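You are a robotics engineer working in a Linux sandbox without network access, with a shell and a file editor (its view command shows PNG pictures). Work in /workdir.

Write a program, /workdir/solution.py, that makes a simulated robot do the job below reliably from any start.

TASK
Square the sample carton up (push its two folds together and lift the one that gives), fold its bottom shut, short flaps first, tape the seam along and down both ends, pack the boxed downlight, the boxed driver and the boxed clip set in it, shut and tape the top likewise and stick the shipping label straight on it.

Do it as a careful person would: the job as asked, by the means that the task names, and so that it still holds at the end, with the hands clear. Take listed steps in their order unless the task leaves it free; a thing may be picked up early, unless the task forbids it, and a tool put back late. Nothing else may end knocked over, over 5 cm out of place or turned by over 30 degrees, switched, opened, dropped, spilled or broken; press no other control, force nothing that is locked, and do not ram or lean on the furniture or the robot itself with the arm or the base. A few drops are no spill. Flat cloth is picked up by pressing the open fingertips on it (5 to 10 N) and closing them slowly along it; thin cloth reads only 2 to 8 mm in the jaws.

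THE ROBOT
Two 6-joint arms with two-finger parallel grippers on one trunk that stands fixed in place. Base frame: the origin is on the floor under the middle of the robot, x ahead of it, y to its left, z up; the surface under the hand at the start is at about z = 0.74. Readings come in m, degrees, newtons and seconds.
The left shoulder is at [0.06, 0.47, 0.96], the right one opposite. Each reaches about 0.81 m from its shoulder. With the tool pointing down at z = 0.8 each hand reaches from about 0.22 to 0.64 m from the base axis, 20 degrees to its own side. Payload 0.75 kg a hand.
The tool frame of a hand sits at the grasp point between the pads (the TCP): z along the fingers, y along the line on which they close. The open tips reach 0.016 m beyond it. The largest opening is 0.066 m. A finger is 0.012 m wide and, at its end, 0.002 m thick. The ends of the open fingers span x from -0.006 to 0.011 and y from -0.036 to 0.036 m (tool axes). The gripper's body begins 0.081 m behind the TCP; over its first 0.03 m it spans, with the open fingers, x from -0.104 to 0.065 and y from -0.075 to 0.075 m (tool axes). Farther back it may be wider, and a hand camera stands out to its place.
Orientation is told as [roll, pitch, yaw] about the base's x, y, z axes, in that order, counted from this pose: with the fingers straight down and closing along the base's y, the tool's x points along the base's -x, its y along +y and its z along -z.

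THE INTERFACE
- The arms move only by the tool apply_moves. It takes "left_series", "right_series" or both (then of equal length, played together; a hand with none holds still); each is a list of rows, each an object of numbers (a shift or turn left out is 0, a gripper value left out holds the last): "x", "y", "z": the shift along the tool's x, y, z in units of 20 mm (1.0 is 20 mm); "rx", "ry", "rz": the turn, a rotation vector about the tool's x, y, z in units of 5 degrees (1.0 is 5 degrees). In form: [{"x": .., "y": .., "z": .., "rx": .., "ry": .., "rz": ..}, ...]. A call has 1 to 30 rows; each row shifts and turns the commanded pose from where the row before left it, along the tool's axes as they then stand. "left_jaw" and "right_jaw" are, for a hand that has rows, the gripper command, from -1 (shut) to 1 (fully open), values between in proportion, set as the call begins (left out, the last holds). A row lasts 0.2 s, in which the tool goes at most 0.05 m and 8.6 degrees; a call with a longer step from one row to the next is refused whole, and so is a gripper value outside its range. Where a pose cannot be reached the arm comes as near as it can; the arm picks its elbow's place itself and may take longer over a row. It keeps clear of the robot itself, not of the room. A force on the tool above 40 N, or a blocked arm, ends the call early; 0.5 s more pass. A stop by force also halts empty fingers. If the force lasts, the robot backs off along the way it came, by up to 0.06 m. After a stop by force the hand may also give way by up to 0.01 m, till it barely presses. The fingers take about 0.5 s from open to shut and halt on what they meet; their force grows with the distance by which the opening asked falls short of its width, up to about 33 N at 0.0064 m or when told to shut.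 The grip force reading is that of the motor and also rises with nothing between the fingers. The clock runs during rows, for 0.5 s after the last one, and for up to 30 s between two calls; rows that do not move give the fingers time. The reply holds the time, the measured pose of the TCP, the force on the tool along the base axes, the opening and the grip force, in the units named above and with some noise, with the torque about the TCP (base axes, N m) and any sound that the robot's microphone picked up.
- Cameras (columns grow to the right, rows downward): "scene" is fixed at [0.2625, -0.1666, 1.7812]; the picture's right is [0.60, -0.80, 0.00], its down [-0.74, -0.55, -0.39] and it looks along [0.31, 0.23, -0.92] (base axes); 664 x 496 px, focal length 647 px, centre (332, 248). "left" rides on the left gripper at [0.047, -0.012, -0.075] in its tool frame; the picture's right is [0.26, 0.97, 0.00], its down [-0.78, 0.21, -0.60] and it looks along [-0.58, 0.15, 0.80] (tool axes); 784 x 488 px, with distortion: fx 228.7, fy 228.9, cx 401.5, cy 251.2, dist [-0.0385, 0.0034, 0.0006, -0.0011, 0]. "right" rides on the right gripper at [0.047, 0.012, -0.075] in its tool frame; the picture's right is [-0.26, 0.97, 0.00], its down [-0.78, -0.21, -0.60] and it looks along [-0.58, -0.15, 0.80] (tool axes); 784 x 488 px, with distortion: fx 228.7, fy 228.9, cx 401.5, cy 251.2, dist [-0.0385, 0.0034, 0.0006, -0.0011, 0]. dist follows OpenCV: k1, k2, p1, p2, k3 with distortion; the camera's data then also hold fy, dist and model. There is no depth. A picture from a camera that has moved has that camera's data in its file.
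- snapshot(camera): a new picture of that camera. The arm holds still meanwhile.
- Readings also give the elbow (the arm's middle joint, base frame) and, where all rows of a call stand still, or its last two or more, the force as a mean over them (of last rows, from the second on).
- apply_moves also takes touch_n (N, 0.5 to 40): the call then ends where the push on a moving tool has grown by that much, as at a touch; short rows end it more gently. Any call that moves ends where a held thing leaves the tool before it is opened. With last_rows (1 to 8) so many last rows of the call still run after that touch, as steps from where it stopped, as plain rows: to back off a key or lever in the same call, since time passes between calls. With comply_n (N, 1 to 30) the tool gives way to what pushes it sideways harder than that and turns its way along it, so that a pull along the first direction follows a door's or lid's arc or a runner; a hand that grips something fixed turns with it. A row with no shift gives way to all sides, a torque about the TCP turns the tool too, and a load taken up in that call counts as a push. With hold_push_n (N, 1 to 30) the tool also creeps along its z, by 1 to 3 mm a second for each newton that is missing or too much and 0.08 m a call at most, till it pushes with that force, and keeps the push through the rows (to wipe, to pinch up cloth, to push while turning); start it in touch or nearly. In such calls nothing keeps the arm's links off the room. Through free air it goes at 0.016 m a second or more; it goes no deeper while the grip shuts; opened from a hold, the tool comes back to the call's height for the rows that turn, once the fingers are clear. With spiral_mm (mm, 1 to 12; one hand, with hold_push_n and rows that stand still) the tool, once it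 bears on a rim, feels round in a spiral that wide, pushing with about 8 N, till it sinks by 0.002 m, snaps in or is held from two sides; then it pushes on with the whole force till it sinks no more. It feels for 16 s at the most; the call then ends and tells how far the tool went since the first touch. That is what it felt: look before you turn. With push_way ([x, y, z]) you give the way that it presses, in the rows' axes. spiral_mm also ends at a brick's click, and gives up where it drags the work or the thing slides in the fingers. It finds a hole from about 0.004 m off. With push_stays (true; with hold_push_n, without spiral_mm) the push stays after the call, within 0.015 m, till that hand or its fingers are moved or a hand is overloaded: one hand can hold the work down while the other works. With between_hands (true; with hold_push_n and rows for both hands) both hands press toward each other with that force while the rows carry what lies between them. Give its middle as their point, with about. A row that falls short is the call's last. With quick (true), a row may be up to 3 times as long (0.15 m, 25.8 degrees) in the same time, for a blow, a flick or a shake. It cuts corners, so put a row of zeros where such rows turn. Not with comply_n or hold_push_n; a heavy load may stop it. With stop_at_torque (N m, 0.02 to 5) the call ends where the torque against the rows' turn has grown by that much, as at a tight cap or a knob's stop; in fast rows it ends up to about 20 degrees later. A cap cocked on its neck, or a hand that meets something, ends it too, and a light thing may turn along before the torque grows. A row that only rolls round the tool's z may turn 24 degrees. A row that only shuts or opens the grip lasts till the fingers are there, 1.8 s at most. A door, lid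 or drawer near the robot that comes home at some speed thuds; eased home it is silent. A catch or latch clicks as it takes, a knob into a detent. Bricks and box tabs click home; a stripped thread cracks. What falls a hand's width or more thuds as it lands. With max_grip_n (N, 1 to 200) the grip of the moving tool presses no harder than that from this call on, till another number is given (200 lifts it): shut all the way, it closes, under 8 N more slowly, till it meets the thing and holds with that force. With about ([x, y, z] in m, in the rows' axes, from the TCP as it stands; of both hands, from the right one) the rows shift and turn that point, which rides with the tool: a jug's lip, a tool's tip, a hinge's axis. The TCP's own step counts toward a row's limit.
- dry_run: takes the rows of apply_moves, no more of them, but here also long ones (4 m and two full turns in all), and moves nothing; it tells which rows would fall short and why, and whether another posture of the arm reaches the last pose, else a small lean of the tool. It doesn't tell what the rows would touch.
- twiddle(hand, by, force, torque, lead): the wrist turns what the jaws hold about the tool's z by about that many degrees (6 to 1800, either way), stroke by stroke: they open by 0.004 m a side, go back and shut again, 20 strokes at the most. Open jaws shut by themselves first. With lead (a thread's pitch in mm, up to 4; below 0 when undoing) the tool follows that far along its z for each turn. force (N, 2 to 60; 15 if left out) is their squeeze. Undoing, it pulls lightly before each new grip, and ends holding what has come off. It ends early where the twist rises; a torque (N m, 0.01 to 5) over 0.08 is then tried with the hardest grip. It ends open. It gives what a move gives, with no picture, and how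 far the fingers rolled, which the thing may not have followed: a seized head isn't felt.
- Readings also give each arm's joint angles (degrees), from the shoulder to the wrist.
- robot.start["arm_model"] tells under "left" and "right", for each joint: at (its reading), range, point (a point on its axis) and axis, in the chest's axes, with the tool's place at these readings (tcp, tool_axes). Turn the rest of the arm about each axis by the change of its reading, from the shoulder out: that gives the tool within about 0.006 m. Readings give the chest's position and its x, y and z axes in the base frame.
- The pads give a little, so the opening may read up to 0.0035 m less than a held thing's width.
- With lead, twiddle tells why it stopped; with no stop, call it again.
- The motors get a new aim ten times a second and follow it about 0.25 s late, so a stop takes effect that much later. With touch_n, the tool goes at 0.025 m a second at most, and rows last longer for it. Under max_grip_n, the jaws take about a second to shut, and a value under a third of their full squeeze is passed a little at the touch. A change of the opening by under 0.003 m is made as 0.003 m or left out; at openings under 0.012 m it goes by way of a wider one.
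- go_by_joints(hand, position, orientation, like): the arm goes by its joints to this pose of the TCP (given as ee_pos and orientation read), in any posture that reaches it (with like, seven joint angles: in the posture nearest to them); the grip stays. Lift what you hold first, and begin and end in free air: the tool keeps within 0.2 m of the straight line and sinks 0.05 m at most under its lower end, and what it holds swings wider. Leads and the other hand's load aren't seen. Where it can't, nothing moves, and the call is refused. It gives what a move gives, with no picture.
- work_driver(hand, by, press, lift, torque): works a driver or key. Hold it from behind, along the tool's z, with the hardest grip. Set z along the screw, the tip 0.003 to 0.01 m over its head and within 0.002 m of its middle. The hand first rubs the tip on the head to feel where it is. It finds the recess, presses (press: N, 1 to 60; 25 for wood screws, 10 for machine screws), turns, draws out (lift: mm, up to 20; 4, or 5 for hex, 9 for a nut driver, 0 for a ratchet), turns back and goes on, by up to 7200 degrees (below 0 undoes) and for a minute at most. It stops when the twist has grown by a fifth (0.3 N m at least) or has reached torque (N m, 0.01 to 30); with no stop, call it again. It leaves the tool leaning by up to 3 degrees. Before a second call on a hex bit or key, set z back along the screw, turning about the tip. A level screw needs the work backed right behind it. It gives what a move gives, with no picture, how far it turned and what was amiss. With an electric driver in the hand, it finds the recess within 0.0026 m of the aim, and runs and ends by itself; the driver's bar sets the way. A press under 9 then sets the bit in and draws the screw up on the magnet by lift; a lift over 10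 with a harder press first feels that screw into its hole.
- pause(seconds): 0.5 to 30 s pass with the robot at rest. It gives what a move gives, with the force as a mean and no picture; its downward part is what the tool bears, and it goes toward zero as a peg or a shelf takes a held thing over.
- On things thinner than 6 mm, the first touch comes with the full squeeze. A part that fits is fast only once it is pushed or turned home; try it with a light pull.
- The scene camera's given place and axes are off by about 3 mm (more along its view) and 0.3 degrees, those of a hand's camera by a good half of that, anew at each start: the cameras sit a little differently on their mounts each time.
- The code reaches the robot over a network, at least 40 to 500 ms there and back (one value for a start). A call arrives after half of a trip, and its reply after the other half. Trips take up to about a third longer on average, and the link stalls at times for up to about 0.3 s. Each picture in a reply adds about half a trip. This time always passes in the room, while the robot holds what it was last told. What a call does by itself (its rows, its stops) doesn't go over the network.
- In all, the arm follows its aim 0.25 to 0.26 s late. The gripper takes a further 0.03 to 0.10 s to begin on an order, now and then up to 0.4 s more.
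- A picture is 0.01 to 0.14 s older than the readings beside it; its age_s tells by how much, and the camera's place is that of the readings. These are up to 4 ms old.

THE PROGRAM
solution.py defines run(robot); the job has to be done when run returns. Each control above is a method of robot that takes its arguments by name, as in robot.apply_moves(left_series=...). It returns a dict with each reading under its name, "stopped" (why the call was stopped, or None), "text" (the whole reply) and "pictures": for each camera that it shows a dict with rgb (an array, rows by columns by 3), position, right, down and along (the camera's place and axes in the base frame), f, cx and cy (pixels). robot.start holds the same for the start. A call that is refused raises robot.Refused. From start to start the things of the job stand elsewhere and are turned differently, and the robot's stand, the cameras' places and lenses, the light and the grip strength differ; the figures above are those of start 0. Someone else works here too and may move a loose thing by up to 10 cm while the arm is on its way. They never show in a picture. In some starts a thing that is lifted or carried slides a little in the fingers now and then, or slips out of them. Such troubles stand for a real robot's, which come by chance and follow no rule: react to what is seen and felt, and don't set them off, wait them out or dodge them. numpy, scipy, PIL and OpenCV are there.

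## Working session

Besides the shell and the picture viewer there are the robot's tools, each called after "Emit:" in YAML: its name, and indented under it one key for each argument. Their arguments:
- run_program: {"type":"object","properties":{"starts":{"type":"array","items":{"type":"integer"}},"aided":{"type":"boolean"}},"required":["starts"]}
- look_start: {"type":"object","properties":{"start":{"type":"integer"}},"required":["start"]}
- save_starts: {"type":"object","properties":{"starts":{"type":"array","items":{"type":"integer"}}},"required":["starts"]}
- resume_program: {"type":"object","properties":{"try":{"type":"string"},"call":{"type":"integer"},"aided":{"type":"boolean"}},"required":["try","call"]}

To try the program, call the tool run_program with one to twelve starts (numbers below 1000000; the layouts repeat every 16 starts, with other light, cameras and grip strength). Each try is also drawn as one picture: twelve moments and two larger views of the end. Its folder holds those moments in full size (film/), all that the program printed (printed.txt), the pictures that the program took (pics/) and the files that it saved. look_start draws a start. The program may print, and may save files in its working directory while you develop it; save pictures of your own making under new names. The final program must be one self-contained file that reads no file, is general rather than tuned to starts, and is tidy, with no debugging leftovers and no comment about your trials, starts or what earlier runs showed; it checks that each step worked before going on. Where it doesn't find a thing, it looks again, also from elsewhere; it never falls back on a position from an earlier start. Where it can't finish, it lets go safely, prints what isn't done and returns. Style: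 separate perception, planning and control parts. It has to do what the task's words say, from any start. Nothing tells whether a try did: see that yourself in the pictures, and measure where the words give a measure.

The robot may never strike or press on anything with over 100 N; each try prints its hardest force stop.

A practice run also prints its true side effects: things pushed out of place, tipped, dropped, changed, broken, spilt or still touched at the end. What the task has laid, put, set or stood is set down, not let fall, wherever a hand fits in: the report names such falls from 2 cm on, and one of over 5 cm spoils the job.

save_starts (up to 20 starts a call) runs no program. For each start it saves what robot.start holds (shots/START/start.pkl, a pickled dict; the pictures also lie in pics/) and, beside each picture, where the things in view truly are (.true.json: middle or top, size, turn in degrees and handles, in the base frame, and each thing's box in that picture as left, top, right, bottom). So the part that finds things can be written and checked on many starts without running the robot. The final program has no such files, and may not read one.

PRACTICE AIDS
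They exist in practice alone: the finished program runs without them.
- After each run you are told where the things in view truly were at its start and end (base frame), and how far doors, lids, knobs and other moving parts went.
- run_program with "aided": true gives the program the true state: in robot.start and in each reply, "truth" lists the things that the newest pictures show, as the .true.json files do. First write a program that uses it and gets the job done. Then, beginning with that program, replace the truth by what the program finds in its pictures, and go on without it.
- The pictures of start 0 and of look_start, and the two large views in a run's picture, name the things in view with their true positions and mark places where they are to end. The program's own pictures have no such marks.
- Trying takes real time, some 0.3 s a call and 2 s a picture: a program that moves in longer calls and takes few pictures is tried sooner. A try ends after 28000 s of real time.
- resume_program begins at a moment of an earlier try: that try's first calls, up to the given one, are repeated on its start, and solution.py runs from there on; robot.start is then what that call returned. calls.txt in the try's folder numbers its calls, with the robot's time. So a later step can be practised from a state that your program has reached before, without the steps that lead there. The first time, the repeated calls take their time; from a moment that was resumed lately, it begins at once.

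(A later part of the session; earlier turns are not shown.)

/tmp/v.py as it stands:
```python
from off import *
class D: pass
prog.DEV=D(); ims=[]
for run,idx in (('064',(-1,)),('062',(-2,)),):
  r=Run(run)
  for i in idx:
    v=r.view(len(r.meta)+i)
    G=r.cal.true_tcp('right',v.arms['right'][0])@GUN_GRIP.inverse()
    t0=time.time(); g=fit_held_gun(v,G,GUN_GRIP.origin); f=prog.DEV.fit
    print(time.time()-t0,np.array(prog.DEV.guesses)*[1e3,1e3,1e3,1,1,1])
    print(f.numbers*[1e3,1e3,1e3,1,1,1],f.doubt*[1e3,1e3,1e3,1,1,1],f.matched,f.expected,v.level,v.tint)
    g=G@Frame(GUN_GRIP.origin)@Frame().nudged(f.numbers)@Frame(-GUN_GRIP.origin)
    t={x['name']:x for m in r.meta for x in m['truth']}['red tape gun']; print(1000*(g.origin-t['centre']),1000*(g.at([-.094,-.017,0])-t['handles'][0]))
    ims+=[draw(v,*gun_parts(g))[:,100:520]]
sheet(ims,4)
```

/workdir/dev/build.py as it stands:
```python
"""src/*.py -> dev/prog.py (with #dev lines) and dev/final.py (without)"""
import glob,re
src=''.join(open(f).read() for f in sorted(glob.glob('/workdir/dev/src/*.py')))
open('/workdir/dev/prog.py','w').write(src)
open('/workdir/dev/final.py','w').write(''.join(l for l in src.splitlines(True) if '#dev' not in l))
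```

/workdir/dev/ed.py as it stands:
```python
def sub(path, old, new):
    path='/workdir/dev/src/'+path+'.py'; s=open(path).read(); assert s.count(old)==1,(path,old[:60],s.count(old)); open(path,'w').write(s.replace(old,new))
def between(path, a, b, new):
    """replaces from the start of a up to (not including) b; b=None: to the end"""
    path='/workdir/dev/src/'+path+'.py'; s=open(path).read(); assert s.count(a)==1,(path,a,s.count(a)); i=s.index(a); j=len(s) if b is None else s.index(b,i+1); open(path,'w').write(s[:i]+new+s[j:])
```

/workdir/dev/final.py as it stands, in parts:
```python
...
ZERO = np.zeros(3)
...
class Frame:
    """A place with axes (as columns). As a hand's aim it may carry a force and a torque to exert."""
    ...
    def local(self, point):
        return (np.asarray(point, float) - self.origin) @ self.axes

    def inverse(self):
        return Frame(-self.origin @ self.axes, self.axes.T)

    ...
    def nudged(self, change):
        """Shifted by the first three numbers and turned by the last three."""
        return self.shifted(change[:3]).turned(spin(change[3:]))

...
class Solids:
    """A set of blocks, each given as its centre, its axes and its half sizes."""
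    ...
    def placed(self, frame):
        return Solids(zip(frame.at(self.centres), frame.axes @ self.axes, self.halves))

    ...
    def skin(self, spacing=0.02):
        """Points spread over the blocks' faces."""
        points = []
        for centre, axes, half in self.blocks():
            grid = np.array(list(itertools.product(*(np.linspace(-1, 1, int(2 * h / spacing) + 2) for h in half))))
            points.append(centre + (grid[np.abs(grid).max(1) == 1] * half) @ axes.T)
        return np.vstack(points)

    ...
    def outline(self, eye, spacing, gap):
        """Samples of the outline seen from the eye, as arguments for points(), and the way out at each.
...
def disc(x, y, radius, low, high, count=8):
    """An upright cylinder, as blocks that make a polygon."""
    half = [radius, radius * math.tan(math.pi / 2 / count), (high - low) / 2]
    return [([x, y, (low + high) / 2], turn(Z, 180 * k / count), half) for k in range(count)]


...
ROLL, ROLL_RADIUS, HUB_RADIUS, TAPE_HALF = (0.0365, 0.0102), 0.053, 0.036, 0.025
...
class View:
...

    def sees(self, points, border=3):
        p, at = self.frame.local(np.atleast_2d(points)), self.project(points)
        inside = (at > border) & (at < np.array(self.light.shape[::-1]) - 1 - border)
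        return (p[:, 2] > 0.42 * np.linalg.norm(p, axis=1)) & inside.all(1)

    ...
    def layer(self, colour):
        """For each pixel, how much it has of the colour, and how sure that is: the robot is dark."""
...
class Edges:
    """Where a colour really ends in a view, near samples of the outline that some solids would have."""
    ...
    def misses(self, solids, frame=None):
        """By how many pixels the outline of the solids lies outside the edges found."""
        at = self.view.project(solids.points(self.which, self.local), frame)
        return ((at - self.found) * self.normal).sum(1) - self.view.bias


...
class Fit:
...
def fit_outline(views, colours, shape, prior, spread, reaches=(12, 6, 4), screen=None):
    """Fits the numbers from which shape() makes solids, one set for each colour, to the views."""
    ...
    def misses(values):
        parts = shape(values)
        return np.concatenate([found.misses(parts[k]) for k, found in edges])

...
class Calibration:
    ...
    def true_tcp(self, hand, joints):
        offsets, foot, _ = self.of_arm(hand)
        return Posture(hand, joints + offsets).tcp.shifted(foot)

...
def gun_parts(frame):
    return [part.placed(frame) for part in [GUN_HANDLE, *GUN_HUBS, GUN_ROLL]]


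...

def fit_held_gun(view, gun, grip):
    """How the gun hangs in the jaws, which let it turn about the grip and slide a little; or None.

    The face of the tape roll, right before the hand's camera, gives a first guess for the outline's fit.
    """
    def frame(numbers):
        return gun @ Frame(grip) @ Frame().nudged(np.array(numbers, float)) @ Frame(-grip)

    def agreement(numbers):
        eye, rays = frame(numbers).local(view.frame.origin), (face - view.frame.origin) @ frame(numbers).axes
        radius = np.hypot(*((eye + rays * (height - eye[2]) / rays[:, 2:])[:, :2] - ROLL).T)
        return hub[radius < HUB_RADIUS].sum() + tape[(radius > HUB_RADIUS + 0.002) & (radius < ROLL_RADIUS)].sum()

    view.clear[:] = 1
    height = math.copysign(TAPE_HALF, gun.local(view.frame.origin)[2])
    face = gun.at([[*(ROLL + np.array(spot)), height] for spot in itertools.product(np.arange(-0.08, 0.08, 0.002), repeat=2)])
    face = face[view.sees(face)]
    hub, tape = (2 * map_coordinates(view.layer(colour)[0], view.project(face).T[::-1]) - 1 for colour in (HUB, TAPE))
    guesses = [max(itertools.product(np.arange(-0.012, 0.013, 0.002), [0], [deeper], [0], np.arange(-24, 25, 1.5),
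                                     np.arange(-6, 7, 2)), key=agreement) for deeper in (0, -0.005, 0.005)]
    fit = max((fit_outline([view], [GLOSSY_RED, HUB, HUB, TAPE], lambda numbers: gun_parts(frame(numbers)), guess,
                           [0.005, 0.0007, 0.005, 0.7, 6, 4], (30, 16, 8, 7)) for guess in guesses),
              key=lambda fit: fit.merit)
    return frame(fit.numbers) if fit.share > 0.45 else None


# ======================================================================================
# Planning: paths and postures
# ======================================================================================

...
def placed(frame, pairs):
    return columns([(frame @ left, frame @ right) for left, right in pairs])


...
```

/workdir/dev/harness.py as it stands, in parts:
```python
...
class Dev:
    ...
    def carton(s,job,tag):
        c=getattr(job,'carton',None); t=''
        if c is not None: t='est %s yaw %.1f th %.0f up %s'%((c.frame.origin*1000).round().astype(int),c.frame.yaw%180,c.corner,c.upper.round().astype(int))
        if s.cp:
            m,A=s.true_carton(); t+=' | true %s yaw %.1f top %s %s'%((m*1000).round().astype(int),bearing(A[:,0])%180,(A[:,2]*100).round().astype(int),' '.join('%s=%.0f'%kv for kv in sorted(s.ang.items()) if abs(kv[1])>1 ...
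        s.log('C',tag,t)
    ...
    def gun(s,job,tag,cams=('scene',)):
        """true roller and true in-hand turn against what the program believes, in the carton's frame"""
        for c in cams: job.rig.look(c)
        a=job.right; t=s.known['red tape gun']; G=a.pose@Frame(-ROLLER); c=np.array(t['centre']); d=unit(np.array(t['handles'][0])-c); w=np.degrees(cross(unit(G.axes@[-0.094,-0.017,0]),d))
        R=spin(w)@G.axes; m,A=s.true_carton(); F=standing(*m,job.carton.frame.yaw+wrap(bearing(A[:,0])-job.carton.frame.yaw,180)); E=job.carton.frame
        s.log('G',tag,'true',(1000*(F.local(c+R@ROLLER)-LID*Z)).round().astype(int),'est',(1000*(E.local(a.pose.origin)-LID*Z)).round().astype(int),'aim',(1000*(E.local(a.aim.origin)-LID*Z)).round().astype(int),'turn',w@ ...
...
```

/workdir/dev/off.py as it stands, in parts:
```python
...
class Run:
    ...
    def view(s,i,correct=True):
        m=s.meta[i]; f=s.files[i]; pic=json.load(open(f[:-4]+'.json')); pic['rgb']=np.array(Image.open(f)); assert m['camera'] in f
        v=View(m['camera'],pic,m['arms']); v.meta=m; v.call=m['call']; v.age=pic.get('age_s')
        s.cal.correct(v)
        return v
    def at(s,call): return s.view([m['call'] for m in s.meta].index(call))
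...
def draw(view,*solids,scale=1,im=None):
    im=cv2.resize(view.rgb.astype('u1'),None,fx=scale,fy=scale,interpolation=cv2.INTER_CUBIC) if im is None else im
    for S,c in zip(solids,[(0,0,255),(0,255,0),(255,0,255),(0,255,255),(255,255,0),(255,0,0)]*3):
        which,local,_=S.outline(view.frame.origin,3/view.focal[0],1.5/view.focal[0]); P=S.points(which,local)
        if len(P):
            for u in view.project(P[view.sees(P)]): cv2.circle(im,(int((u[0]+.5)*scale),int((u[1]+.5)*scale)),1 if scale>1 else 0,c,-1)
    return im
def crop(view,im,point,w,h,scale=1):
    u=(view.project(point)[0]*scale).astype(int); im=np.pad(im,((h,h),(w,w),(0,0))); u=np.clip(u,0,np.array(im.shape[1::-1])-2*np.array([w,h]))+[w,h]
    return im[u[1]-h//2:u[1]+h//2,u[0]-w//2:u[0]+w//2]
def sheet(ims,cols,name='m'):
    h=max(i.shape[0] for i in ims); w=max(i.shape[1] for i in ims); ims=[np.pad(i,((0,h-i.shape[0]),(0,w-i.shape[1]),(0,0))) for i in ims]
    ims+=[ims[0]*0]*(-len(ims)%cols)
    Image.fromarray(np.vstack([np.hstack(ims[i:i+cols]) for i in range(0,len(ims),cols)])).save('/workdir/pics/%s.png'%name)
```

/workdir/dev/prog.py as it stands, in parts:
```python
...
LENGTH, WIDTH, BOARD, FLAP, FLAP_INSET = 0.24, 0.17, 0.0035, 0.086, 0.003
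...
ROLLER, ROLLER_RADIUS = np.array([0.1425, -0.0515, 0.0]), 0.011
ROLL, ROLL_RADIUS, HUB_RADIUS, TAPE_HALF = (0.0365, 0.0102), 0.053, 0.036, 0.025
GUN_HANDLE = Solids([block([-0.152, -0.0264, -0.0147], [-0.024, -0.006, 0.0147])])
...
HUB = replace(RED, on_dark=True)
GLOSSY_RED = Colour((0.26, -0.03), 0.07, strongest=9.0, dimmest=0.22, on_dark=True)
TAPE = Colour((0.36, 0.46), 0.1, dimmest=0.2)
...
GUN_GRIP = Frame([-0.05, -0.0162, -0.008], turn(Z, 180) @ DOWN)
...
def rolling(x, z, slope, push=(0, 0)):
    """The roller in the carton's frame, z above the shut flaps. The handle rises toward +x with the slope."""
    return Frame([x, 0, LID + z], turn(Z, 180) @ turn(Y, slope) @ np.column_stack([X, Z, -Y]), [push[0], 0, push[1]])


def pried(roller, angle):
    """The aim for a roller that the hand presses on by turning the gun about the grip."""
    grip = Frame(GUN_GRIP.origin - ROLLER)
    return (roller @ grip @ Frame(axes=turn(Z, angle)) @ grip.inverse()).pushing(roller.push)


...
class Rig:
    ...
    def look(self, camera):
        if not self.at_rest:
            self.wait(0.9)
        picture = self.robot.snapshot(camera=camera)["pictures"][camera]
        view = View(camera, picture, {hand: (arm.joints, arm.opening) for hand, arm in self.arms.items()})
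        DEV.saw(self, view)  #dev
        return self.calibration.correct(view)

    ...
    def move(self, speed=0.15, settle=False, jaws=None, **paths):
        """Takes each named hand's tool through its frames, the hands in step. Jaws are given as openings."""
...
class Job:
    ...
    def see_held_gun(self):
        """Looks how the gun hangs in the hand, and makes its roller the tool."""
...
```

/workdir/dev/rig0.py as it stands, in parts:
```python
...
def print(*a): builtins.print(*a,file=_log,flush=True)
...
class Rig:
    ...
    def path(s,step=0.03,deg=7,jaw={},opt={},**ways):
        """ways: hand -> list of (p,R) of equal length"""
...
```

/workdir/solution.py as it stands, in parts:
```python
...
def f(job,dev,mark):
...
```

View /workdir/pics/m.png

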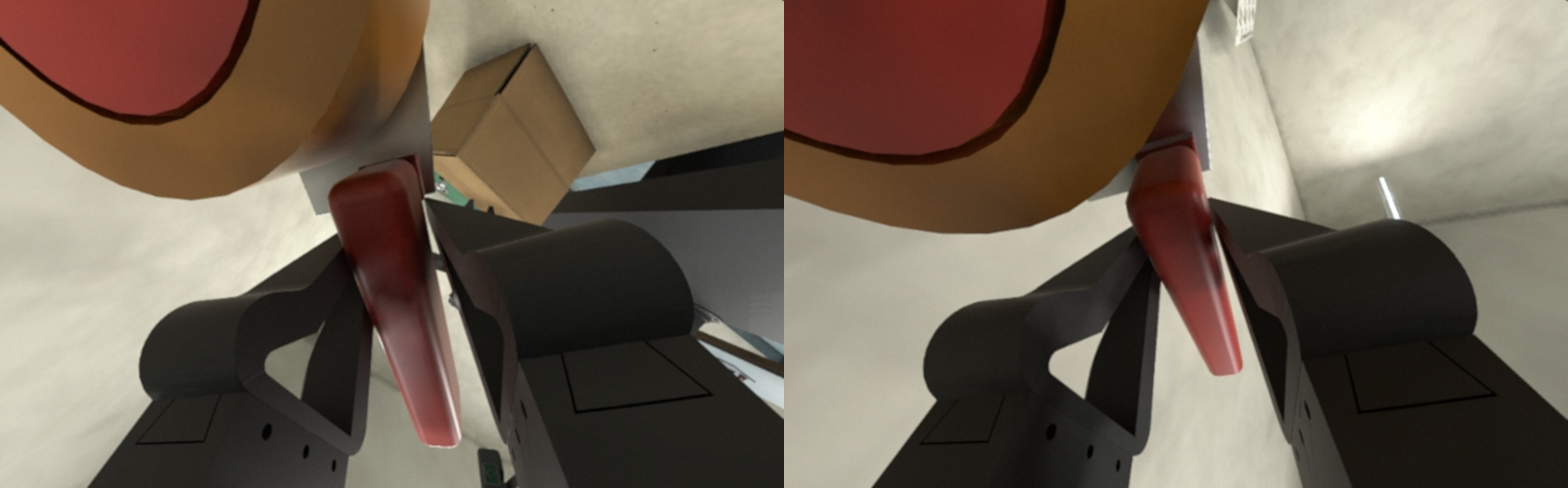

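```bash
cd /workdir; cat > /tmp/v2.py <<'EOF'
from off import *
class D: pass
prog.DEV=D()
V=[];G=[];T=[]
for run,i in (('064',13),('062',12)):
  r=Run(run); v=r.view(i); v.clear[:]=1; V.append(v); G.append(r.cal.true_tcp('right',v.arms['right'][0])@GUN_GRIP.inverse()); T.append({x['name']:x for m in r.meta for x in m['truth']}['red tape gun'])
def contour(mask,keep):
    c=max(cv2.findContours(mask.astype('u1'),cv2.RETR_EXTERNAL,cv2.CHAIN_APPROX_NONE)[0],key=len)[:,0].astype(float)
    c=c[(c[:,0]>3)&(c[:,1]>3)]; return c[keep(c)][::6]
def rays(v,px):
    K=np.array([[v.focal[0],0,v.centre[0]],[0,v.focal[1],v.centre[1]],[0,0,1]]); u=cv2.undistortPoints(px[:,None],K,v.distortion)[:,0]
    return np.c_[u,np.ones(len(u))]@v.frame.axes.T
HUBP=[];RIM=[]
for v,xm in zip(V,(230,260)):
    h=v.layer(HUB)[0]>0.5; h[:,300:]=0; HUBP.append(rays(v,contour(h,lambda c:c[:,0]>0)))
    t=(v.layer(TAPE)[0]>0.4)|h; t=cv2.morphologyEx(t.astype('u1'),cv2.MORPH_CLOSE,np.ones((25,25))); t[:,420:]=0; RIM.append(rays(v,contour(t,lambda c:c[:,0]<xm)))
RIM[0]=np.vstack([RIM[0],rays(V[0],np.array([[366,5],[345,50],[322,100],[285,155.]]))])
def fr(k,n): return G[k]@Frame(GUN_GRIP.origin)@Frame().nudged(n)@Frame(-GUN_GRIP.origin)
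E=[]
for k,(v,n0) in enumerate(zip(V,([.004,0,.0068,0,6,-2.7],[.0038,-.0005,-.0075,0,-6.4,.3]))):
    E.append(Edges(v,v.layer(GLOSSY_RED),GUN_HANDLE.placed(fr(k,np.array(n0))),8))
def res(p,parts=False):
    out=[]; rh,zh,rr,zr,cx,cy=p[12:]
    for k,v in enumerate(V):
        g=fr(k,p[6*k:6*k+6]); eye=g.local(v.frame.origin)
        for R,r,z in ((HUBP[k],rh,zh),(RIM[k],rr,zr)):
            d=R@g.axes; s=eye+d*(z-eye[2])/d[:,2:]; out.append((np.hypot(*(s[:,:2]-[cx,cy]).T)-r)/0.0003)
        out.append(E[k].misses(GUN_HANDLE.placed(g))/2)
    out.append((p-P0)/S)
    return out if parts else np.concatenate(out)
P0=np.r_[np.zeros(12),.036,.027,.053,.025,*ROLL]; S=np.array([.005,.001,.005,2,10,3]*2+[.0007,.002,.0007,.001,.001,.001])
p=P0.copy(); p[:6]=[0,0,0,0,12,0]; p[6:12]=[.0038,0,-.0075,0,-6.4,0]
p=least_squares(res,p,x_scale=S,loss='soft_l1').x
print(p*([1e3,1e3,1e3,1,1,1]*2+[1e3]*6)); print([round(float(np.sqrt(np.mean(o**2))),2) for o in res(p,True)])
ims=[]
for k,v in enumerate(V):
    g=fr(k,p[6*k:6*k+6]); t=T[k]; print(1000*(g.origin-t['centre']),1000*(g.at([-.094,-.017,0])-t['handles'][0]))
    rh,zh,rr,zr,cx,cy=p[12:]
    ims.append(draw(v,GUN_HANDLE.placed(g),Solids(disc(cx,cy,rh,zh-.0002,zh,16)).placed(g),Solids(disc(cx,cy,rr,-zr,zr,16)).placed(g))[:,:520])
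sheet(ims,2)
EOF
./py /tmp/v2.py
```

```text
[ 1.1 -1.6  4.  -8.5  8.1 -1.7  5.1 -1.3 -5.7  0.2 -7.1 -0.3 33.2 24.6 48.8 25.  32.1 10.2]
[0.39, 1.23, 2.34, 0.38, 0.83, 0.78, 2.35]
[ 2.  -4.1 -3.2] [ 3.2 -0.8 -1.6]
[ 4.2 -0.8 -1.4] [ 5.5 -0.3 -1. ]
```

View /workdir/pics/m.png

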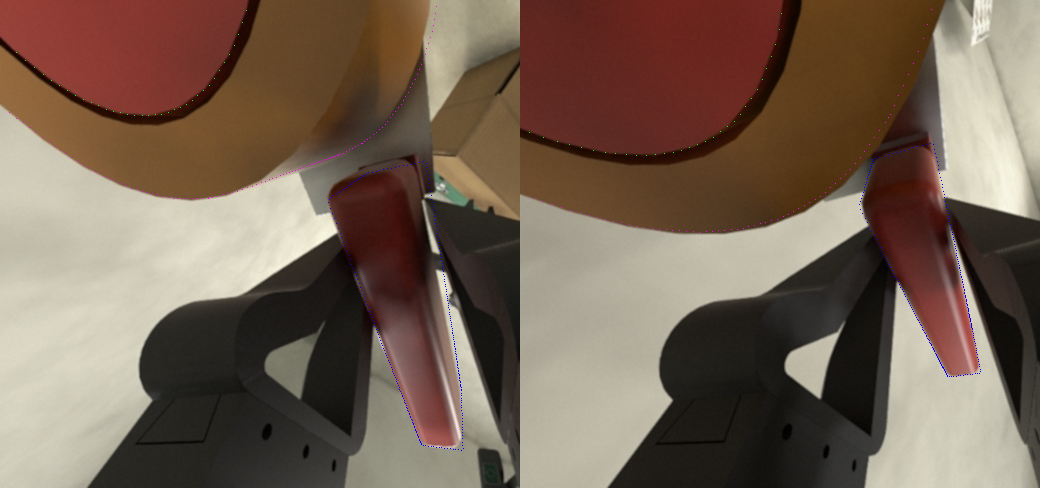

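```bash
cd /workdir; sed -i 's/P0=np.r_\[np.zeros(12),.036,.027,.053,.025,\*ROLL\]; S=.*/P0=np.r_[np.zeros(12),.0355,.0285,.053,.025,*ROLL]; S=np.array([.005,.001,.005,6,10,3]*2+[.0004,.0002,.0002,.0002,.0003,.0003])/' /tmp/v2.py; ./py /tmp/v2.py;  sed -i 's/,loss=.soft_l1.//' /tmp/v2.py; ./py /tmp/v2.py
```

```text
[ 0.6 -1.3  2.8 -9.1  8.8 -1.2  4.4 -1.  -7.  -0.8 -6.8 -0.1 36.1 25.  52.5 25.5 35.9 10.6]
[0.36, 1.4, 2.6, 0.38, 0.75, 0.78, 4.35]
[ 2.7 -2.1 -3. ] [ 3.4  0.  -1.5]
[ 5.7  0.5 -1. ] [ 6.3  0.5 -0.4]
[ 0.3 -1.5  2.1 -8.6  9.6 -1.2  4.4 -0.9 -7.7 -0.6 -6.4 -0.2 36.1 26.4 52.4 26.6 35.7 10.6]
[0.53, 1.51, 2.52, 0.52, 0.73, 0.8, 3.33]
[ 2.7 -0.9 -3.4] [ 3.1  0.1 -1.7]
[ 6.   1.5 -1. ] [ 6.6  0.7 -0.4]
```

View /workdir/pics/m.png

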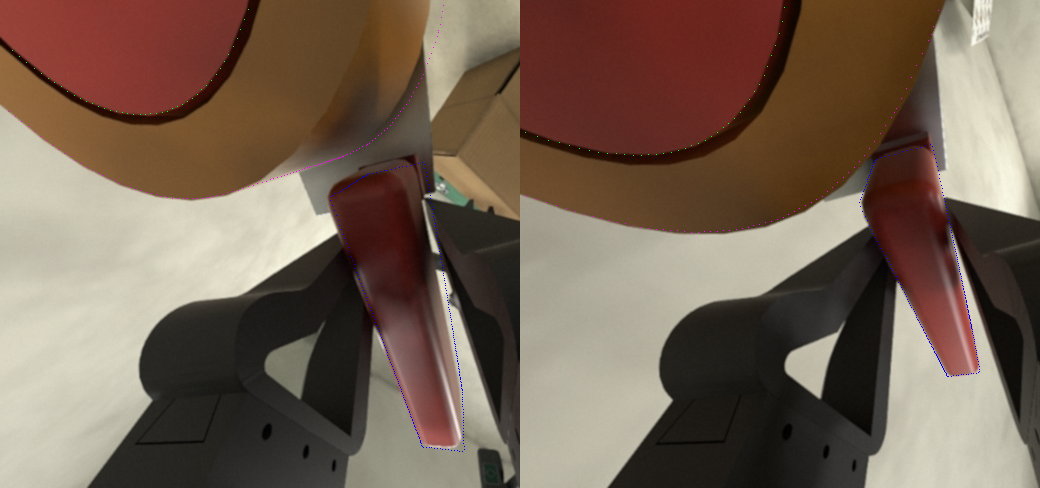

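```bash
cd /workdir; cat >> /tmp/v2.py <<'EOF'
for k in range(2):
    g=fr(k,p[6*k:6*k+6]); print(T[k]); print('tilt fit',np.degrees(np.arccos(g.axes[2,2])),'nominal',np.degrees(np.arccos(G[k].axes[2,2])),'yaw',g.yaw, GUN_BULK.placed(g).skin()[:,2].min(),GUN_BULK.placed(g).skin()[:,2].max(), G[k].axes[2])
EOF
./py /tmp/v2.py | tail -4
```

```text
{'name': 'red tape gun', 'centre': [0.491, -0.467, 1.026], 'size': [0.307, 0.125, 0.058], 'yaw': -24.0, 'tilt': 71, 'foot_top_z': [0.874, 1.177], 'handles': [[0.414, -0.44, 1.074]]}
tilt fit 69.4039773105442 nominal 69.60987616012078 yaw -25.608890283001948 0.86982314073383 1.1226166208920378 [-0.6  0.7  0.3]
{'name': 'red tape gun', 'centre': [0.603, -0.151, 1.008], 'size': [0.307, 0.125, 0.058], 'yaw': -180.0, 'tilt': 84, 'foot_top_z': [0.841, 1.175], 'handles': [[0.614, -0.144, 1.102]]}
tilt fit 83.9495909729336 nominal 89.91912408463064 yaw 179.48928891881138 0.86024286644688 1.1612342582463497 [-1.  -0.3  0. ]
```

```bash
cd /workdir; cat > /tmp/e.py <<'EOF'
from ed import *
between('30_perception','def fit_held_gun',None,'''def fit_held_gun(view, gun, grip):
    """How the gun hangs in the jaws, which let it turn about the grip and slide a little; or None.

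    The rim of the hub, right before the hand's camera, gives first guesses for the fit of the outline.
    """
    def frame(numbers):
        return gun @ Frame(grip) @ Frame().nudged(numbers) @ Frame(-grip)

    def misses(numbers, prior):
        eye, ways = frame(numbers).local(view.frame.origin), rays @ frame(numbers).axes
        spots = eye + ways * (math.copysign(TAPE_HALF, eye[2]) - eye[2]) / ways[:, 2:]
        return np.r_[(np.hypot(*(spots[:, :2] - ROLL).T) - HUB_RADIUS) / 0.001, (numbers - prior) / spread]

    view.clear[:] = 1
    blobs = cv2.findContours((view.layer(HUB)[0] > 0.5).astype(np.uint8), cv2.RETR_EXTERNAL, cv2.CHAIN_APPROX_NONE)[0]
    rim = max((blob[:, 0] for blob in blobs if blob[:, 0, 1].min() < 3), key=len, default=np.zeros((0, 2)))
    rim = rim[rim.min(1) > 3][::6]
    if len(rim) < 20:
        return None
    rays, spread, fits = view.rays(rim), np.array([0.005, 0.001, 0.005, 4, 8, 3]), []
    for deeper in (0, -0.006, 0.006):
        prior = np.r_[deeper * Z, ZERO]
        guess = least_squares(misses, prior, x_scale=spread, loss="soft_l1", args=(prior,)).x
        fits.append(fit_outline([view], [GLOSSY_RED, HUB, HUB, TAPE], lambda numbers: gun_parts(frame(numbers)),
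                                guess, spread, (30, 16, 8, 7)))
    fit = max(fits, key=lambda fit: fit.merit)
    DEV.fit, DEV.guesses = fit, [np.r_[f.numbers, f.matched] for f in fits]  #dev
    return frame(fit.numbers) if fit.share > 0.45 else None
''')
sub('30_perception','''    def sees(self, points, border=3):''','''    def rays(self, pixels):
        straight = cv2.undistortPoints(((pixels - self.centre) / self.focal)[:, None], np.eye(3), self.distortion)
        return np.insert(straight[:, 0], 2, 1.0, axis=1) @ self.frame.axes.T

    def sees(self, points, border=3):''')
EOF
./py /tmp/e.py; python3 dev/build.py; sed -i 's/np.array(prog.DEV.guesses)\*\[1e3,1e3,1e3,1,1,1\]/np.array(prog.DEV.guesses)*[1e3,1e3,1e3,1,1,1,1]/' /tmp/v.py; ./py /tmp/v.py
```

```text
0.4087338447570801 [[ -0.2   1.5  -0.5  -6.3  10.2  -0.5 125. ]
 [ -0.2   1.5  -0.5  -6.4  10.2  -0.5 127. ]
 [ -0.3   1.5  -0.5  -6.3  10.2  -0.5 126. ]]
[-0.2  1.5 -0.5 -6.4 10.2 -0.5] [0.2 0.2 0.3 0.3 0.2 0.1] 127 209 157.1397705078125 [0.  0.2]
[ 5.5  1.9 -1.3] [ 4.9  2.2 -0.7]
0.35459470748901367 [[  3.9  -0.6  -7.4  -0.1  -6.5   0.3 130. ]
 [  3.9  -0.5  -7.5  -0.1  -6.5   0.3 128. ]
 [  3.9  -0.6  -7.4  -0.1  -6.5   0.3 129. ]]
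[ 3.9 -0.6 -7.4 -0.1 -6.5  0.3] [0.2 0.2 0.3 0.3 0.3 0.1] 130 147 144.230712890625 [0.  0.2]
[ 6.5  0.7 -0.5] [6.6 0.6 0.1]
```

Emit:
resume_program:
  try: "064_start11"
  call: 237
  aided: true

```text
start 11: the program ran to its end; ended at 633 s after 65 calls; force stops 0; side effects: order back bottom is still touched; order front bottom is still touched; order gun is still touched; picture: runs/065_start11/film.png
truly, at the start (base frame, m): sample carton middle [0.378, 0.009, 0.742], turned -102.0 degrees; boxed downlight middle [0.495, 0.324, 0.761], turned -60.0 degrees; sample carton inside top [0.334, 0.018, 0.828], turned -102.0 degrees; boxed driver middle [0.305, 0.422, 0.756], turned 6.0 degrees; boxed clip set middle [0.321, 0.292, 0.755], turned -37.0 degrees; shipping label middle [0.66, -0.255, 0.815], turned -91.0 degrees; sample carton back wall middle [0.343, -0.158, 0.752], turned to 178.0 degrees (shut 90.0, open 0.0); sample carton back bottom flap middle [0.251, -0.138, 0.752], turned to 0.0 degrees (shut 90.0, open 0.0); sample carton left wall middle [0.385, 0.043, 0.749], turned to 2.0 degrees (shut 90.0, open 0.0); sample carton back top flap middle [0.434, -0.177, 0.752], turned to 0.0 degrees (shut 90.0, open 0.0); sample carton front bottom flap middle [0.286, 0.028, 0.742], turned to 0.0 degrees (shut 90.0, open 0.0); sample carton left bottom flap middle [0.297, 0.062, 0.749], turned to 0.0 degrees (shut 90.0, open 0.0); sample carton front top flap middle [0.469, -0.011, 0.742], turned to 0.0 degrees (shut 90.0, open 0.0); sample carton left top flap middle [0.473, 0.024, 0.749], turned to 0.0 degrees (shut 90.0, open 0.0); leaflet middle [0.727, 0.136, 0.873], turned -86.0 degrees; red tape gun middle [0.428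, -0.428, 0.769], turned -16.0 degrees
truly, at the end (base frame, m): sample carton middle [0.344, -0.118, 0.876], turned -28.0 degrees; boxed downlight middle [0.495, 0.324, 0.761], turned -60.0 degrees; boxed driver middle [0.305, 0.422, 0.756], turned 6.0 degrees; boxed clip set middle [0.318, 0.339, 0.755], turned 0.0 degrees; shipping label middle [0.66, -0.255, 0.815], turned -91.0 degrees; sample carton left bottom flap middle [0.317, -0.006, 0.92], turned to 93.6 degrees (shut 90.0, open 0.0); sample carton back bottom flap middle [0.409, -0.005, 0.927], turned to 90.4 degrees (shut 90.0, open 0.0); sample carton front bottom flap middle [0.364, -0.079, 0.927], turned to 90.2 degrees (shut 90.0, open 0.0); red tape gun middle [0.572, -0.138, 1.021], turned 156.0 degrees; sample carton left wall middle [0.279, 0.015, 0.876], turned to 88.4 degrees (shut 90.0, open 0.0); sample carton back wall middle [0.429, 0.034, 0.876], turned to 91.6 degrees (shut 90.0, open 0.0); sample carton right bottom flap middle [0.457, -0.078, 0.92], turned to 94.2 degrees (shut 90.0, open 0.0); sample carton left top flap middle [0.279, 0.015, 0.786], turned to -0.0 degrees (shut 90.0, open 0.0); sample carton right wall middle [0.494, -0.099, 0.876], turned to 88.4 degrees (shut 90.0, open 0.0); sample carton back top flap middle [0.43, 0.035, 0.783], turned to -1.3 degrees (shut 90.0, open 0.0); sample carton front top flap middle [0.345, -0.116, 0.783], turned to 2.0 degrees (shut 90.0, open 0.0)
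truly, parts that move: sample carton back wall turns from 90 (shut) to 0 (open) degrees: 178 at the start, 88.7 to 178 on the way, 91.6 at the end; sample carton back bottom flap turns from 90 (shut) to 0 (open) degrees: 0 at the start, 0 to 90.4 on the way, 90.4 at the end; sample carton left wall turns from 90 (shut) to 0 (open) degrees: 2 at the start, 2 to 91.3 on the way, 88.4 at the end; sample carton back top flap turns from 90 (shut) to 0 (open) degrees: 0 at the start, -1.6 to 1.2 on the way, -1.3 at the end; sample carton front bottom flap turns from 90 (shut) to 0 (open) degrees: 0 at the start, -0.5 to 90.4 on the way, 90.2 at the end; sample carton left bottom flap turns from 90 (shut) to 0 (open) degrees: 0 at the start, 0 to 153.5 on the way, 93.6 at the end; sample carton front top flap turns from 90 (shut) to 0 (open) degrees: 0 at the start, -0.4 to 2 on the way, 2 at the end; sample carton left top flap turns from 90 (shut) to 0 (open) degrees: 0 at the start, 0 to 0 on the way, -0 at the end
```

```bash
cd /workdir; cat dev/logs.sh; dev/logs.sh 065 '' 200 | cut -c1-200
```

```text
#!/bin/bash
# logs.sh RUN [grep-pattern] [width]
for d in $(ls -d /workdir/runs/${1}*); do echo "## $(basename $d)"; grep -E "${2:-.}" $d/log.txt | sed -E 's/np.float64//g; s/ +/ /g; s/\[ /[/g; s/ \]/]/g; s#/workdir/dev/##g' | cut -c1-${3:-230}; done
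## 065_start11
237/554 RESUMED 0.15
242/562 T est [434. -427. 769.] -16 red tape gun [428 -428 769] yaw -16.0 tilt 0
249/576 G rolled true [-368 331 -173] est [-378 374 -160] aim [-377 375 -161] turn [-2.4 13.4 -0.6] F [1 0 -2] tw 0.20 op 22.1 box [390 -41 876] 152 q [-25 24 119 -105 -74 -13]
252/580 in hand [0.5 1.5 -1.3 -6.6 12.8 -0.9] 126 209
255/586 in hand [1.4 0.4 -1.6 -6. 13.3 -0.4] 142 207
261/594 G ready true [-136 3 -49] est [-141 1 -50] aim [-145 0 -50] turn [0.1 -0.7 -0.5] F [-1 -1 -7] tw 0.03 op 22.0 box [389 -41 876] 152 q [22 23 85 -88 -33 89]
262/595 === MARK before ready
265/598 in hand [1.3 0.7 -1.7 -5.6 13.8 0.3] 139 205
266/598 G w1.0 true [-136 0 -51] est [-140 -1 -51] aim [-137 -2 -51] turn [0.1 -0.3 0.1] F [-6 -6 -6] tw -0.25 op 22.0 box [389 -41 876] 152 q [23 22 87 -85 -32 86]
269/602 in hand [2.2 -0.1 -1.4 -3.8 17.7 1.8] 144 197
270/602 G w1.5 true [-135 -14 -42] est [-140 -13 -43] aim [-140 -14 -41] turn [-0.1 0.4 -0.3] F [-2 -2 -7] tw -0.21 op 22.0 box [389 -41 876] 152 q [23 22 86 -89 -33 91]
273/606 in hand [2.5 -0.4 -0.9 -2. 21.3 2.6] 137 192
274/606 G w2.0 true [-135 -14 -45] est [-139 -12 -45] aim [-138 -12 -52] turn [0. -0. -0.5] F [3 4 -5] tw -0.30 op 22.0 box [389 -41 876] 152 q [22 22 83 -98 -35 100]
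277/610 in hand [2.9 -0.4 -0.9 -0.5 23.9 3.4] 125 189
278/610 G w2.5 true [-134 -8 -34] est [-139 -7 -34] aim [-138 -9 -40] turn [0. -0.1 -0.4] F [2 6 -6] tw -0.45 op 22.1 box [389 -41 876] 152 q [22 23 77 -109 -40 112]
281/614 in hand [3.3 -0.7 -0.8 -0.3 24.2 4.6] 124 186
282/614 G w3.0 true [-135 0 -46] est [-139 1 -45] aim [-138 -1 -52] turn [0. -0.2 0.] F [2 5 -5] tw -0.54 op 22.5 box [388 -41 876] 152 q [21 25 76 -112 -43 114]
285/617 in hand [3.1 -0.6 -1.1 -0.4 24.3 6.4] 122 188
286/617 G w3.0 true [-135 0 -33] est [-139 1 -33] aim [-140 0 -40] turn [0. -0. -0.3] F [0 2 -6] tw -0.46 op 22.9 box [388 -41 876] 152 q [21 25 73 -114 -45 119]
289/621 in hand [4.7 -1.4 0.6 -1.5 25.7 9.1] 121 188
290/621 G w3.5 true [-137 2 -46] est [-141 -1 -46] aim [-141 -2 -53] turn [0.3 -1.8 -0.5] F [-3 -1 -2] tw -0.52 op 23.0 box [388 -41 876] 152 q [21 25 74 -113 -44 118]
293/625 in hand [3.7 -0.9 -0.8 -1.9 24.1 9.9] 134 191
294/625 G w3.5 true [-136 4 -36] est [-138 6 -35] aim [-137 4 -38] turn [0. -0.2 0.] F [1 6 -7] tw -0.67 op 23.6 box [388 -42 876] 152 q [21 26 71 -117 -45 125]
295/627 HEARD rip
297/628 in hand [3.6 -0.2 -1.1 -2. 23.7 10.9] 131 191
298/628 G w4.0 true [-136 1 -50] est [-137 3 -49] aim [-138 1 -51] turn [0. -0.1 0.5] F [-9 -6 -4] tw -0.73 op 23.9 box [387 -42 876] 152 q [21 26 75 -112 -43 122]
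300/632 HEARD rip
301/632 in hand [4.4 0.2 -1.7 -2.7 22.5 11.7] 130 195
302/632 G w4.0 true [-136 1 -42] est [-136 6 -41] aim [-137 4 -40] turn [-0.1 0.7 0.9] F [-5 -1 -7] tw -0.71 op 24.3 box [387 -42 876] 152 q [21 25 74 -113 -44 124]
302/632 END real 79 s
```

```bash
cd /workdir; cat > solution.py <<'EOF'
import sys; sys.path.insert(0,'/workdir/dev')
import harness
from prog import *
def f(job,dev,mark):
    rig=job.rig; F=job.carton.frame; arm=job.right
    W=LENGTH/2+BOARD+ROLLER_RADIUS
    def meas(tag):
        old=arm.tool; job.see_held_gun(); dev.gun(job,tag); arm.tool=old
    for slope in (115,115):
        rig.move(right=[F@rolling(-W-0.025,-0.05,slope)]); job.see_held_gun()
        rig.move(right=[F@rolling(-W-0.012,-0.05,slope)],settle=True); meas('ready')
        for a,z in ((4,-0.05),(9,-0.05),(14,-0.05),(14,-0.035),(14,-0.02),(14,-0.005),(0,-0.005)):
            rig.move(right=[F@pried(rolling(-W,z,slope,(min(a,12)*0.3,0)),-a)],speed=0.02); meas('a%d z%d'%(a,z*1000))
    rig.move(right=[F@rolling(-W-0.05,0.0,100)]); rig.look('right')
def run(robot): harness.run(robot,extra=f)
EOF
```

```text
(no output)
```

Emit:
resume_program:
  try: "065_start11"
  call: 262
  aided: true

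```text
start 11: the program ran to its end; ended at 677 s after 78 calls; force stops 0; side effects: order back bottom is still touched; order front bottom is still touched; order gun is still touched; picture: runs/066_start11/film.png
truly, at the start (base frame, m): sample carton middle [0.378, 0.009, 0.742], turned -102.0 degrees; boxed downlight middle [0.495, 0.324, 0.761], turned -60.0 degrees; sample carton inside top [0.334, 0.018, 0.828], turned -102.0 degrees; boxed driver middle [0.305, 0.422, 0.756], turned 6.0 degrees; boxed clip set middle [0.321, 0.292, 0.755], turned -37.0 degrees; shipping label middle [0.66, -0.255, 0.815], turned -91.0 degrees; sample carton back wall middle [0.343, -0.158, 0.752], turned to 178.0 degrees (shut 90.0, open 0.0); sample carton back bottom flap middle [0.251, -0.138, 0.752], turned to 0.0 degrees (shut 90.0, open 0.0); sample carton left wall middle [0.385, 0.043, 0.749], turned to 2.0 degrees (shut 90.0, open 0.0); sample carton back top flap middle [0.434, -0.177, 0.752], turned to 0.0 degrees (shut 90.0, open 0.0); sample carton front bottom flap middle [0.286, 0.028, 0.742], turned to 0.0 degrees (shut 90.0, open 0.0); sample carton left bottom flap middle [0.297, 0.062, 0.749], turned to 0.0 degrees (shut 90.0, open 0.0); sample carton front top flap middle [0.469, -0.011, 0.742], turned to 0.0 degrees (shut 90.0, open 0.0); sample carton left top flap middle [0.473, 0.024, 0.749], turned to 0.0 degrees (shut 90.0, open 0.0); leaflet middle [0.727, 0.136, 0.873], turned -86.0 degrees; red tape gun middle [0.428, -0.428, 0.769], turned -16.0 degrees
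truly, at the end (base frame, m): sample carton middle [0.34, -0.119, 0.876], turned -28.0 degrees; boxed downlight middle [0.495, 0.324, 0.761], turned -60.0 degrees; sample carton inside top [0.381, -0.043, 0.921], turned -28.0 degrees; boxed driver middle [0.305, 0.422, 0.756], turned 6.0 degrees; boxed clip set middle [0.318, 0.339, 0.755], turned 0.0 degrees; shipping label middle [0.66, -0.255, 0.815], turned -91.0 degrees; sample carton left bottom flap middle [0.313, -0.008, 0.921], turned to 93.5 degrees (shut 90.0, open 0.0); sample carton back bottom flap middle [0.406, -0.006, 0.927], turned to 90.4 degrees (shut 90.0, open 0.0); sample carton front bottom flap middle [0.36, -0.081, 0.927], turned to 90.3 degrees (shut 90.0, open 0.0); red tape gun middle [0.617, -0.156, 1.048], turned 136.0 degrees; sample carton left wall middle [0.275, 0.014, 0.876], turned to 88.3 degrees (shut 90.0, open 0.0); sample carton back wall middle [0.426, 0.032, 0.876], turned to 91.7 degrees (shut 90.0, open 0.0); sample carton right bottom flap middle [0.453, -0.08, 0.92], turned to 94.1 degrees (shut 90.0, open 0.0); sample carton left top flap middle [0.275, 0.014, 0.786], turned to -0.0 degrees (shut 90.0, open 0.0); sample carton right wall middle [0.49, -0.101, 0.876], turned to 88.3 degrees (shut 90.0, open 0.0); sample carton back top flap middle [0.427, 0.033, 0.783], turned to -2.1 degrees (shut 90.0, open 0.0)
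truly, parts that move: sample carton back wall turns from 90 (shut) to 0 (open) degrees: 178 at the start, 91.6 to 178 on the way, 91.7 at the end; sample carton back bottom flap turns from 90 (shut) to 0 (open) degrees: 0 at the start, 0 to 90.4 on the way, 90.4 at the end; sample carton left wall turns from 90 (shut) to 0 (open) degrees: 2 at the start, 2 to 88.4 on the way, 88.3 at the end; sample carton back top flap turns from 90 (shut) to 0 (open) degrees: 0 at the start, -2.1 to 0 on the way, -2.1 at the end; sample carton front bottom flap turns from 90 (shut) to 0 (open) degrees: 0 at the start, 0 to 90.3 on the way, 90.3 at the end; sample carton left bottom flap turns from 90 (shut) to 0 (open) degrees: 0 at the start, 0 to 93.6 on the way, 93.5 at the end; sample carton front top flap turns from 90 (shut) to 0 (open) degrees: 0 at the start, 0 to 1.3 on the way, 1.3 at the end; sample carton left top flap turns from 90 (shut) to 0 (open) degrees: 0 at the start, 0 to 0 on the way, -0 at the end
```

```bash
cd /workdir; dev/logs.sh 066 '' 200 | sed -E 's/ box.*//; s/ turn \[[^]]*\]//' | awk '/in hand/{h=$0; sub(/.*in hand/,"",h); next} {print $0, h; h=""}'
```

```text
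## 066_start11 
262/595 RESUMED 0.15 
271/604 G ready true [-141 0 -49] est [-146 0 -50] aim [-147 0 -50] F [-6 -5 -5] tw -0.06 op 22.0  [1.6 0.6 -1.4 -5.9 13.5 -0.2] 143 198
275/608 G a4 z-50 true [-135 -13 -50] est [-140 -12 -51] aim [-135 -15 -52] F [-6 -4 -7] tw -0.53 op 22.3  [2.4 0.1 -1.4 -3.7 18. 3.8] 145 197
279/612 G a9 z-50 true [-135 -15 -46] est [-139 -14 -48] aim [-136 -15 -54] F [2 5 -5] tw -0.57 op 23.2  [4.3 -0.6 -0.9 -5.4 18.7 9.9] 140 205
280/614 HEARD rip 
283/616 G a14 z-50 true [-135 -15 -47] est [-130 2 -43] aim [-126 1 -49] F [1 6 -5] tw -0.81 op 24.8  [5.5 0.6 -2.5 -5.8 13.7 11.6] 126 203
284/618 HEARD rip 
287/620 G a14 z-35 true [-135 -13 -40] est [-127 6 -35] aim [-126 4 -34] F [-4 0 -8] tw -0.75 op 25.2  [5.7 0.5 -2.6 -5.6 12.9 11.7] 122 195
291/623 G a14 z-20 true [-135 -13 -27] est [-127 8 -20] aim [-126 5 -19] F [-5 0 -7] tw -0.69 op 25.2  [5.9 0.7 -2.5 -5.7 12.6 11.6] 123 198
295/627 G a14 z-5 true [-135 -13 -11] est [-128 6 -5] aim [-127 3 -5] F [-5 0 -8] tw -0.60 op 25.2  [5.5 0.8 -3. -6.1 13. 11.9] 120 197
299/632 G a0 z-5 true [-156 -23 -21] est [-158 -21 -21] aim [-156 -23 -24] F [-6 -6 -4] tw 0.05 op 22.7  [7.1 -0.3 -1.7 -3.4 20.8 7.3] 113 197
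300/634 HEARD snap 
309/644 G ready true [-143 -3 -51] est [-146 -2 -52] aim [-146 -3 -50] F [-4 -4 -3] tw -0.08 op 22.5  [6.5 0.3 -1.7 -2.6 21.7 6.8] 133 187
313/648 G a4 z-50 true [-134 -1 -57] est [-136 2 -56] aim [-128 -2 -46] F [-10 -7 -4] tw -0.71 op 23.0  [7.6 -0.7 -1. -4.1 22.2 9.2] 126 189
314/651 HEARD rip 
317/652 G a9 z-50 true [-134 -3 -52] est [-128 20 -44] aim [-121 19 -40] F [2 6 -4] tw -0.94 op 25.0  [8.6 0.8 -2.5 -3.6 15.8 11.1] 111 194
321/656 G a14 z-50 true [-135 0 -47] est [-123 38 -31] aim [-113 36 -29] F [-1 4 -5] tw -0.97 op 26.5  [8.9 1.7 -1.2 -3.8 11.1 12.2] 104 192
322/658 HEARD rip 
325/660 G a14 z-35 true [-135 2 -39] est [-121 41 -22] aim [-113 39 -13] F [-5 1 -7] tw -0.91 op 26.6  [9.3 1.2 -0.5 -3.3 10.5 12.1] 103 191
329/664 G a14 z-20 true [-135 2 -28] est [-122 42 -11] aim [-113 38 1] F [-7 -1 -8] tw -0.93 op 26.6  [9.3 1.5 -1. -3.6 10.5 12.4] 106 193
330/666 HEARD rip 
333/667 G a14 z-5 true [-136 2 -12] est [-122 42 6] aim [-113 39 17] F [-7 -1 -7] tw -0.84 op 26.6  [9.1 1.5 -0.8 -3.5 10.3 12.3] 101 191
337/673 G a0 z-5 true [-136 -16 -21] est [-135 -7 -20] aim [-135 -8 -11] F [-8 -7 -4] tw -0.09 op 22.7  [11.4 0.2 -2.5 -4.2 23.9 8.4] 101 188
340/676 END real 79 s 
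```

```bash
cd /workdir; ls runs/066_start11/film | tail -4; python3 - <<'EOF'
from PIL import Image
import glob
a=Image.open(sorted(glob.glob('/workdir/runs/066_start11/pics/*right.png'))[-1]).crop((380,0,784,300))
f=Image.open('/workdir/runs/066_start11/film.png'); print(f.size)
b=f.crop((0,f.size[1]*3//5,f.size[0],f.size[1])); b=b.resize((b.size[0]*2//3,b.size[1]*2//3))
m=Image.new('RGB',(a.size[0]+b.size[0],max(a.size[1],b.size[1]))); m.paste(a,(0,0)); m.paste(b,(a.size[0],0)); m.save('/workdir/pics/m.png')
EOF
```

```text
08_657s.png
09_664s.png
10_668s.png
11_677s.png
(1280, 1000)
```

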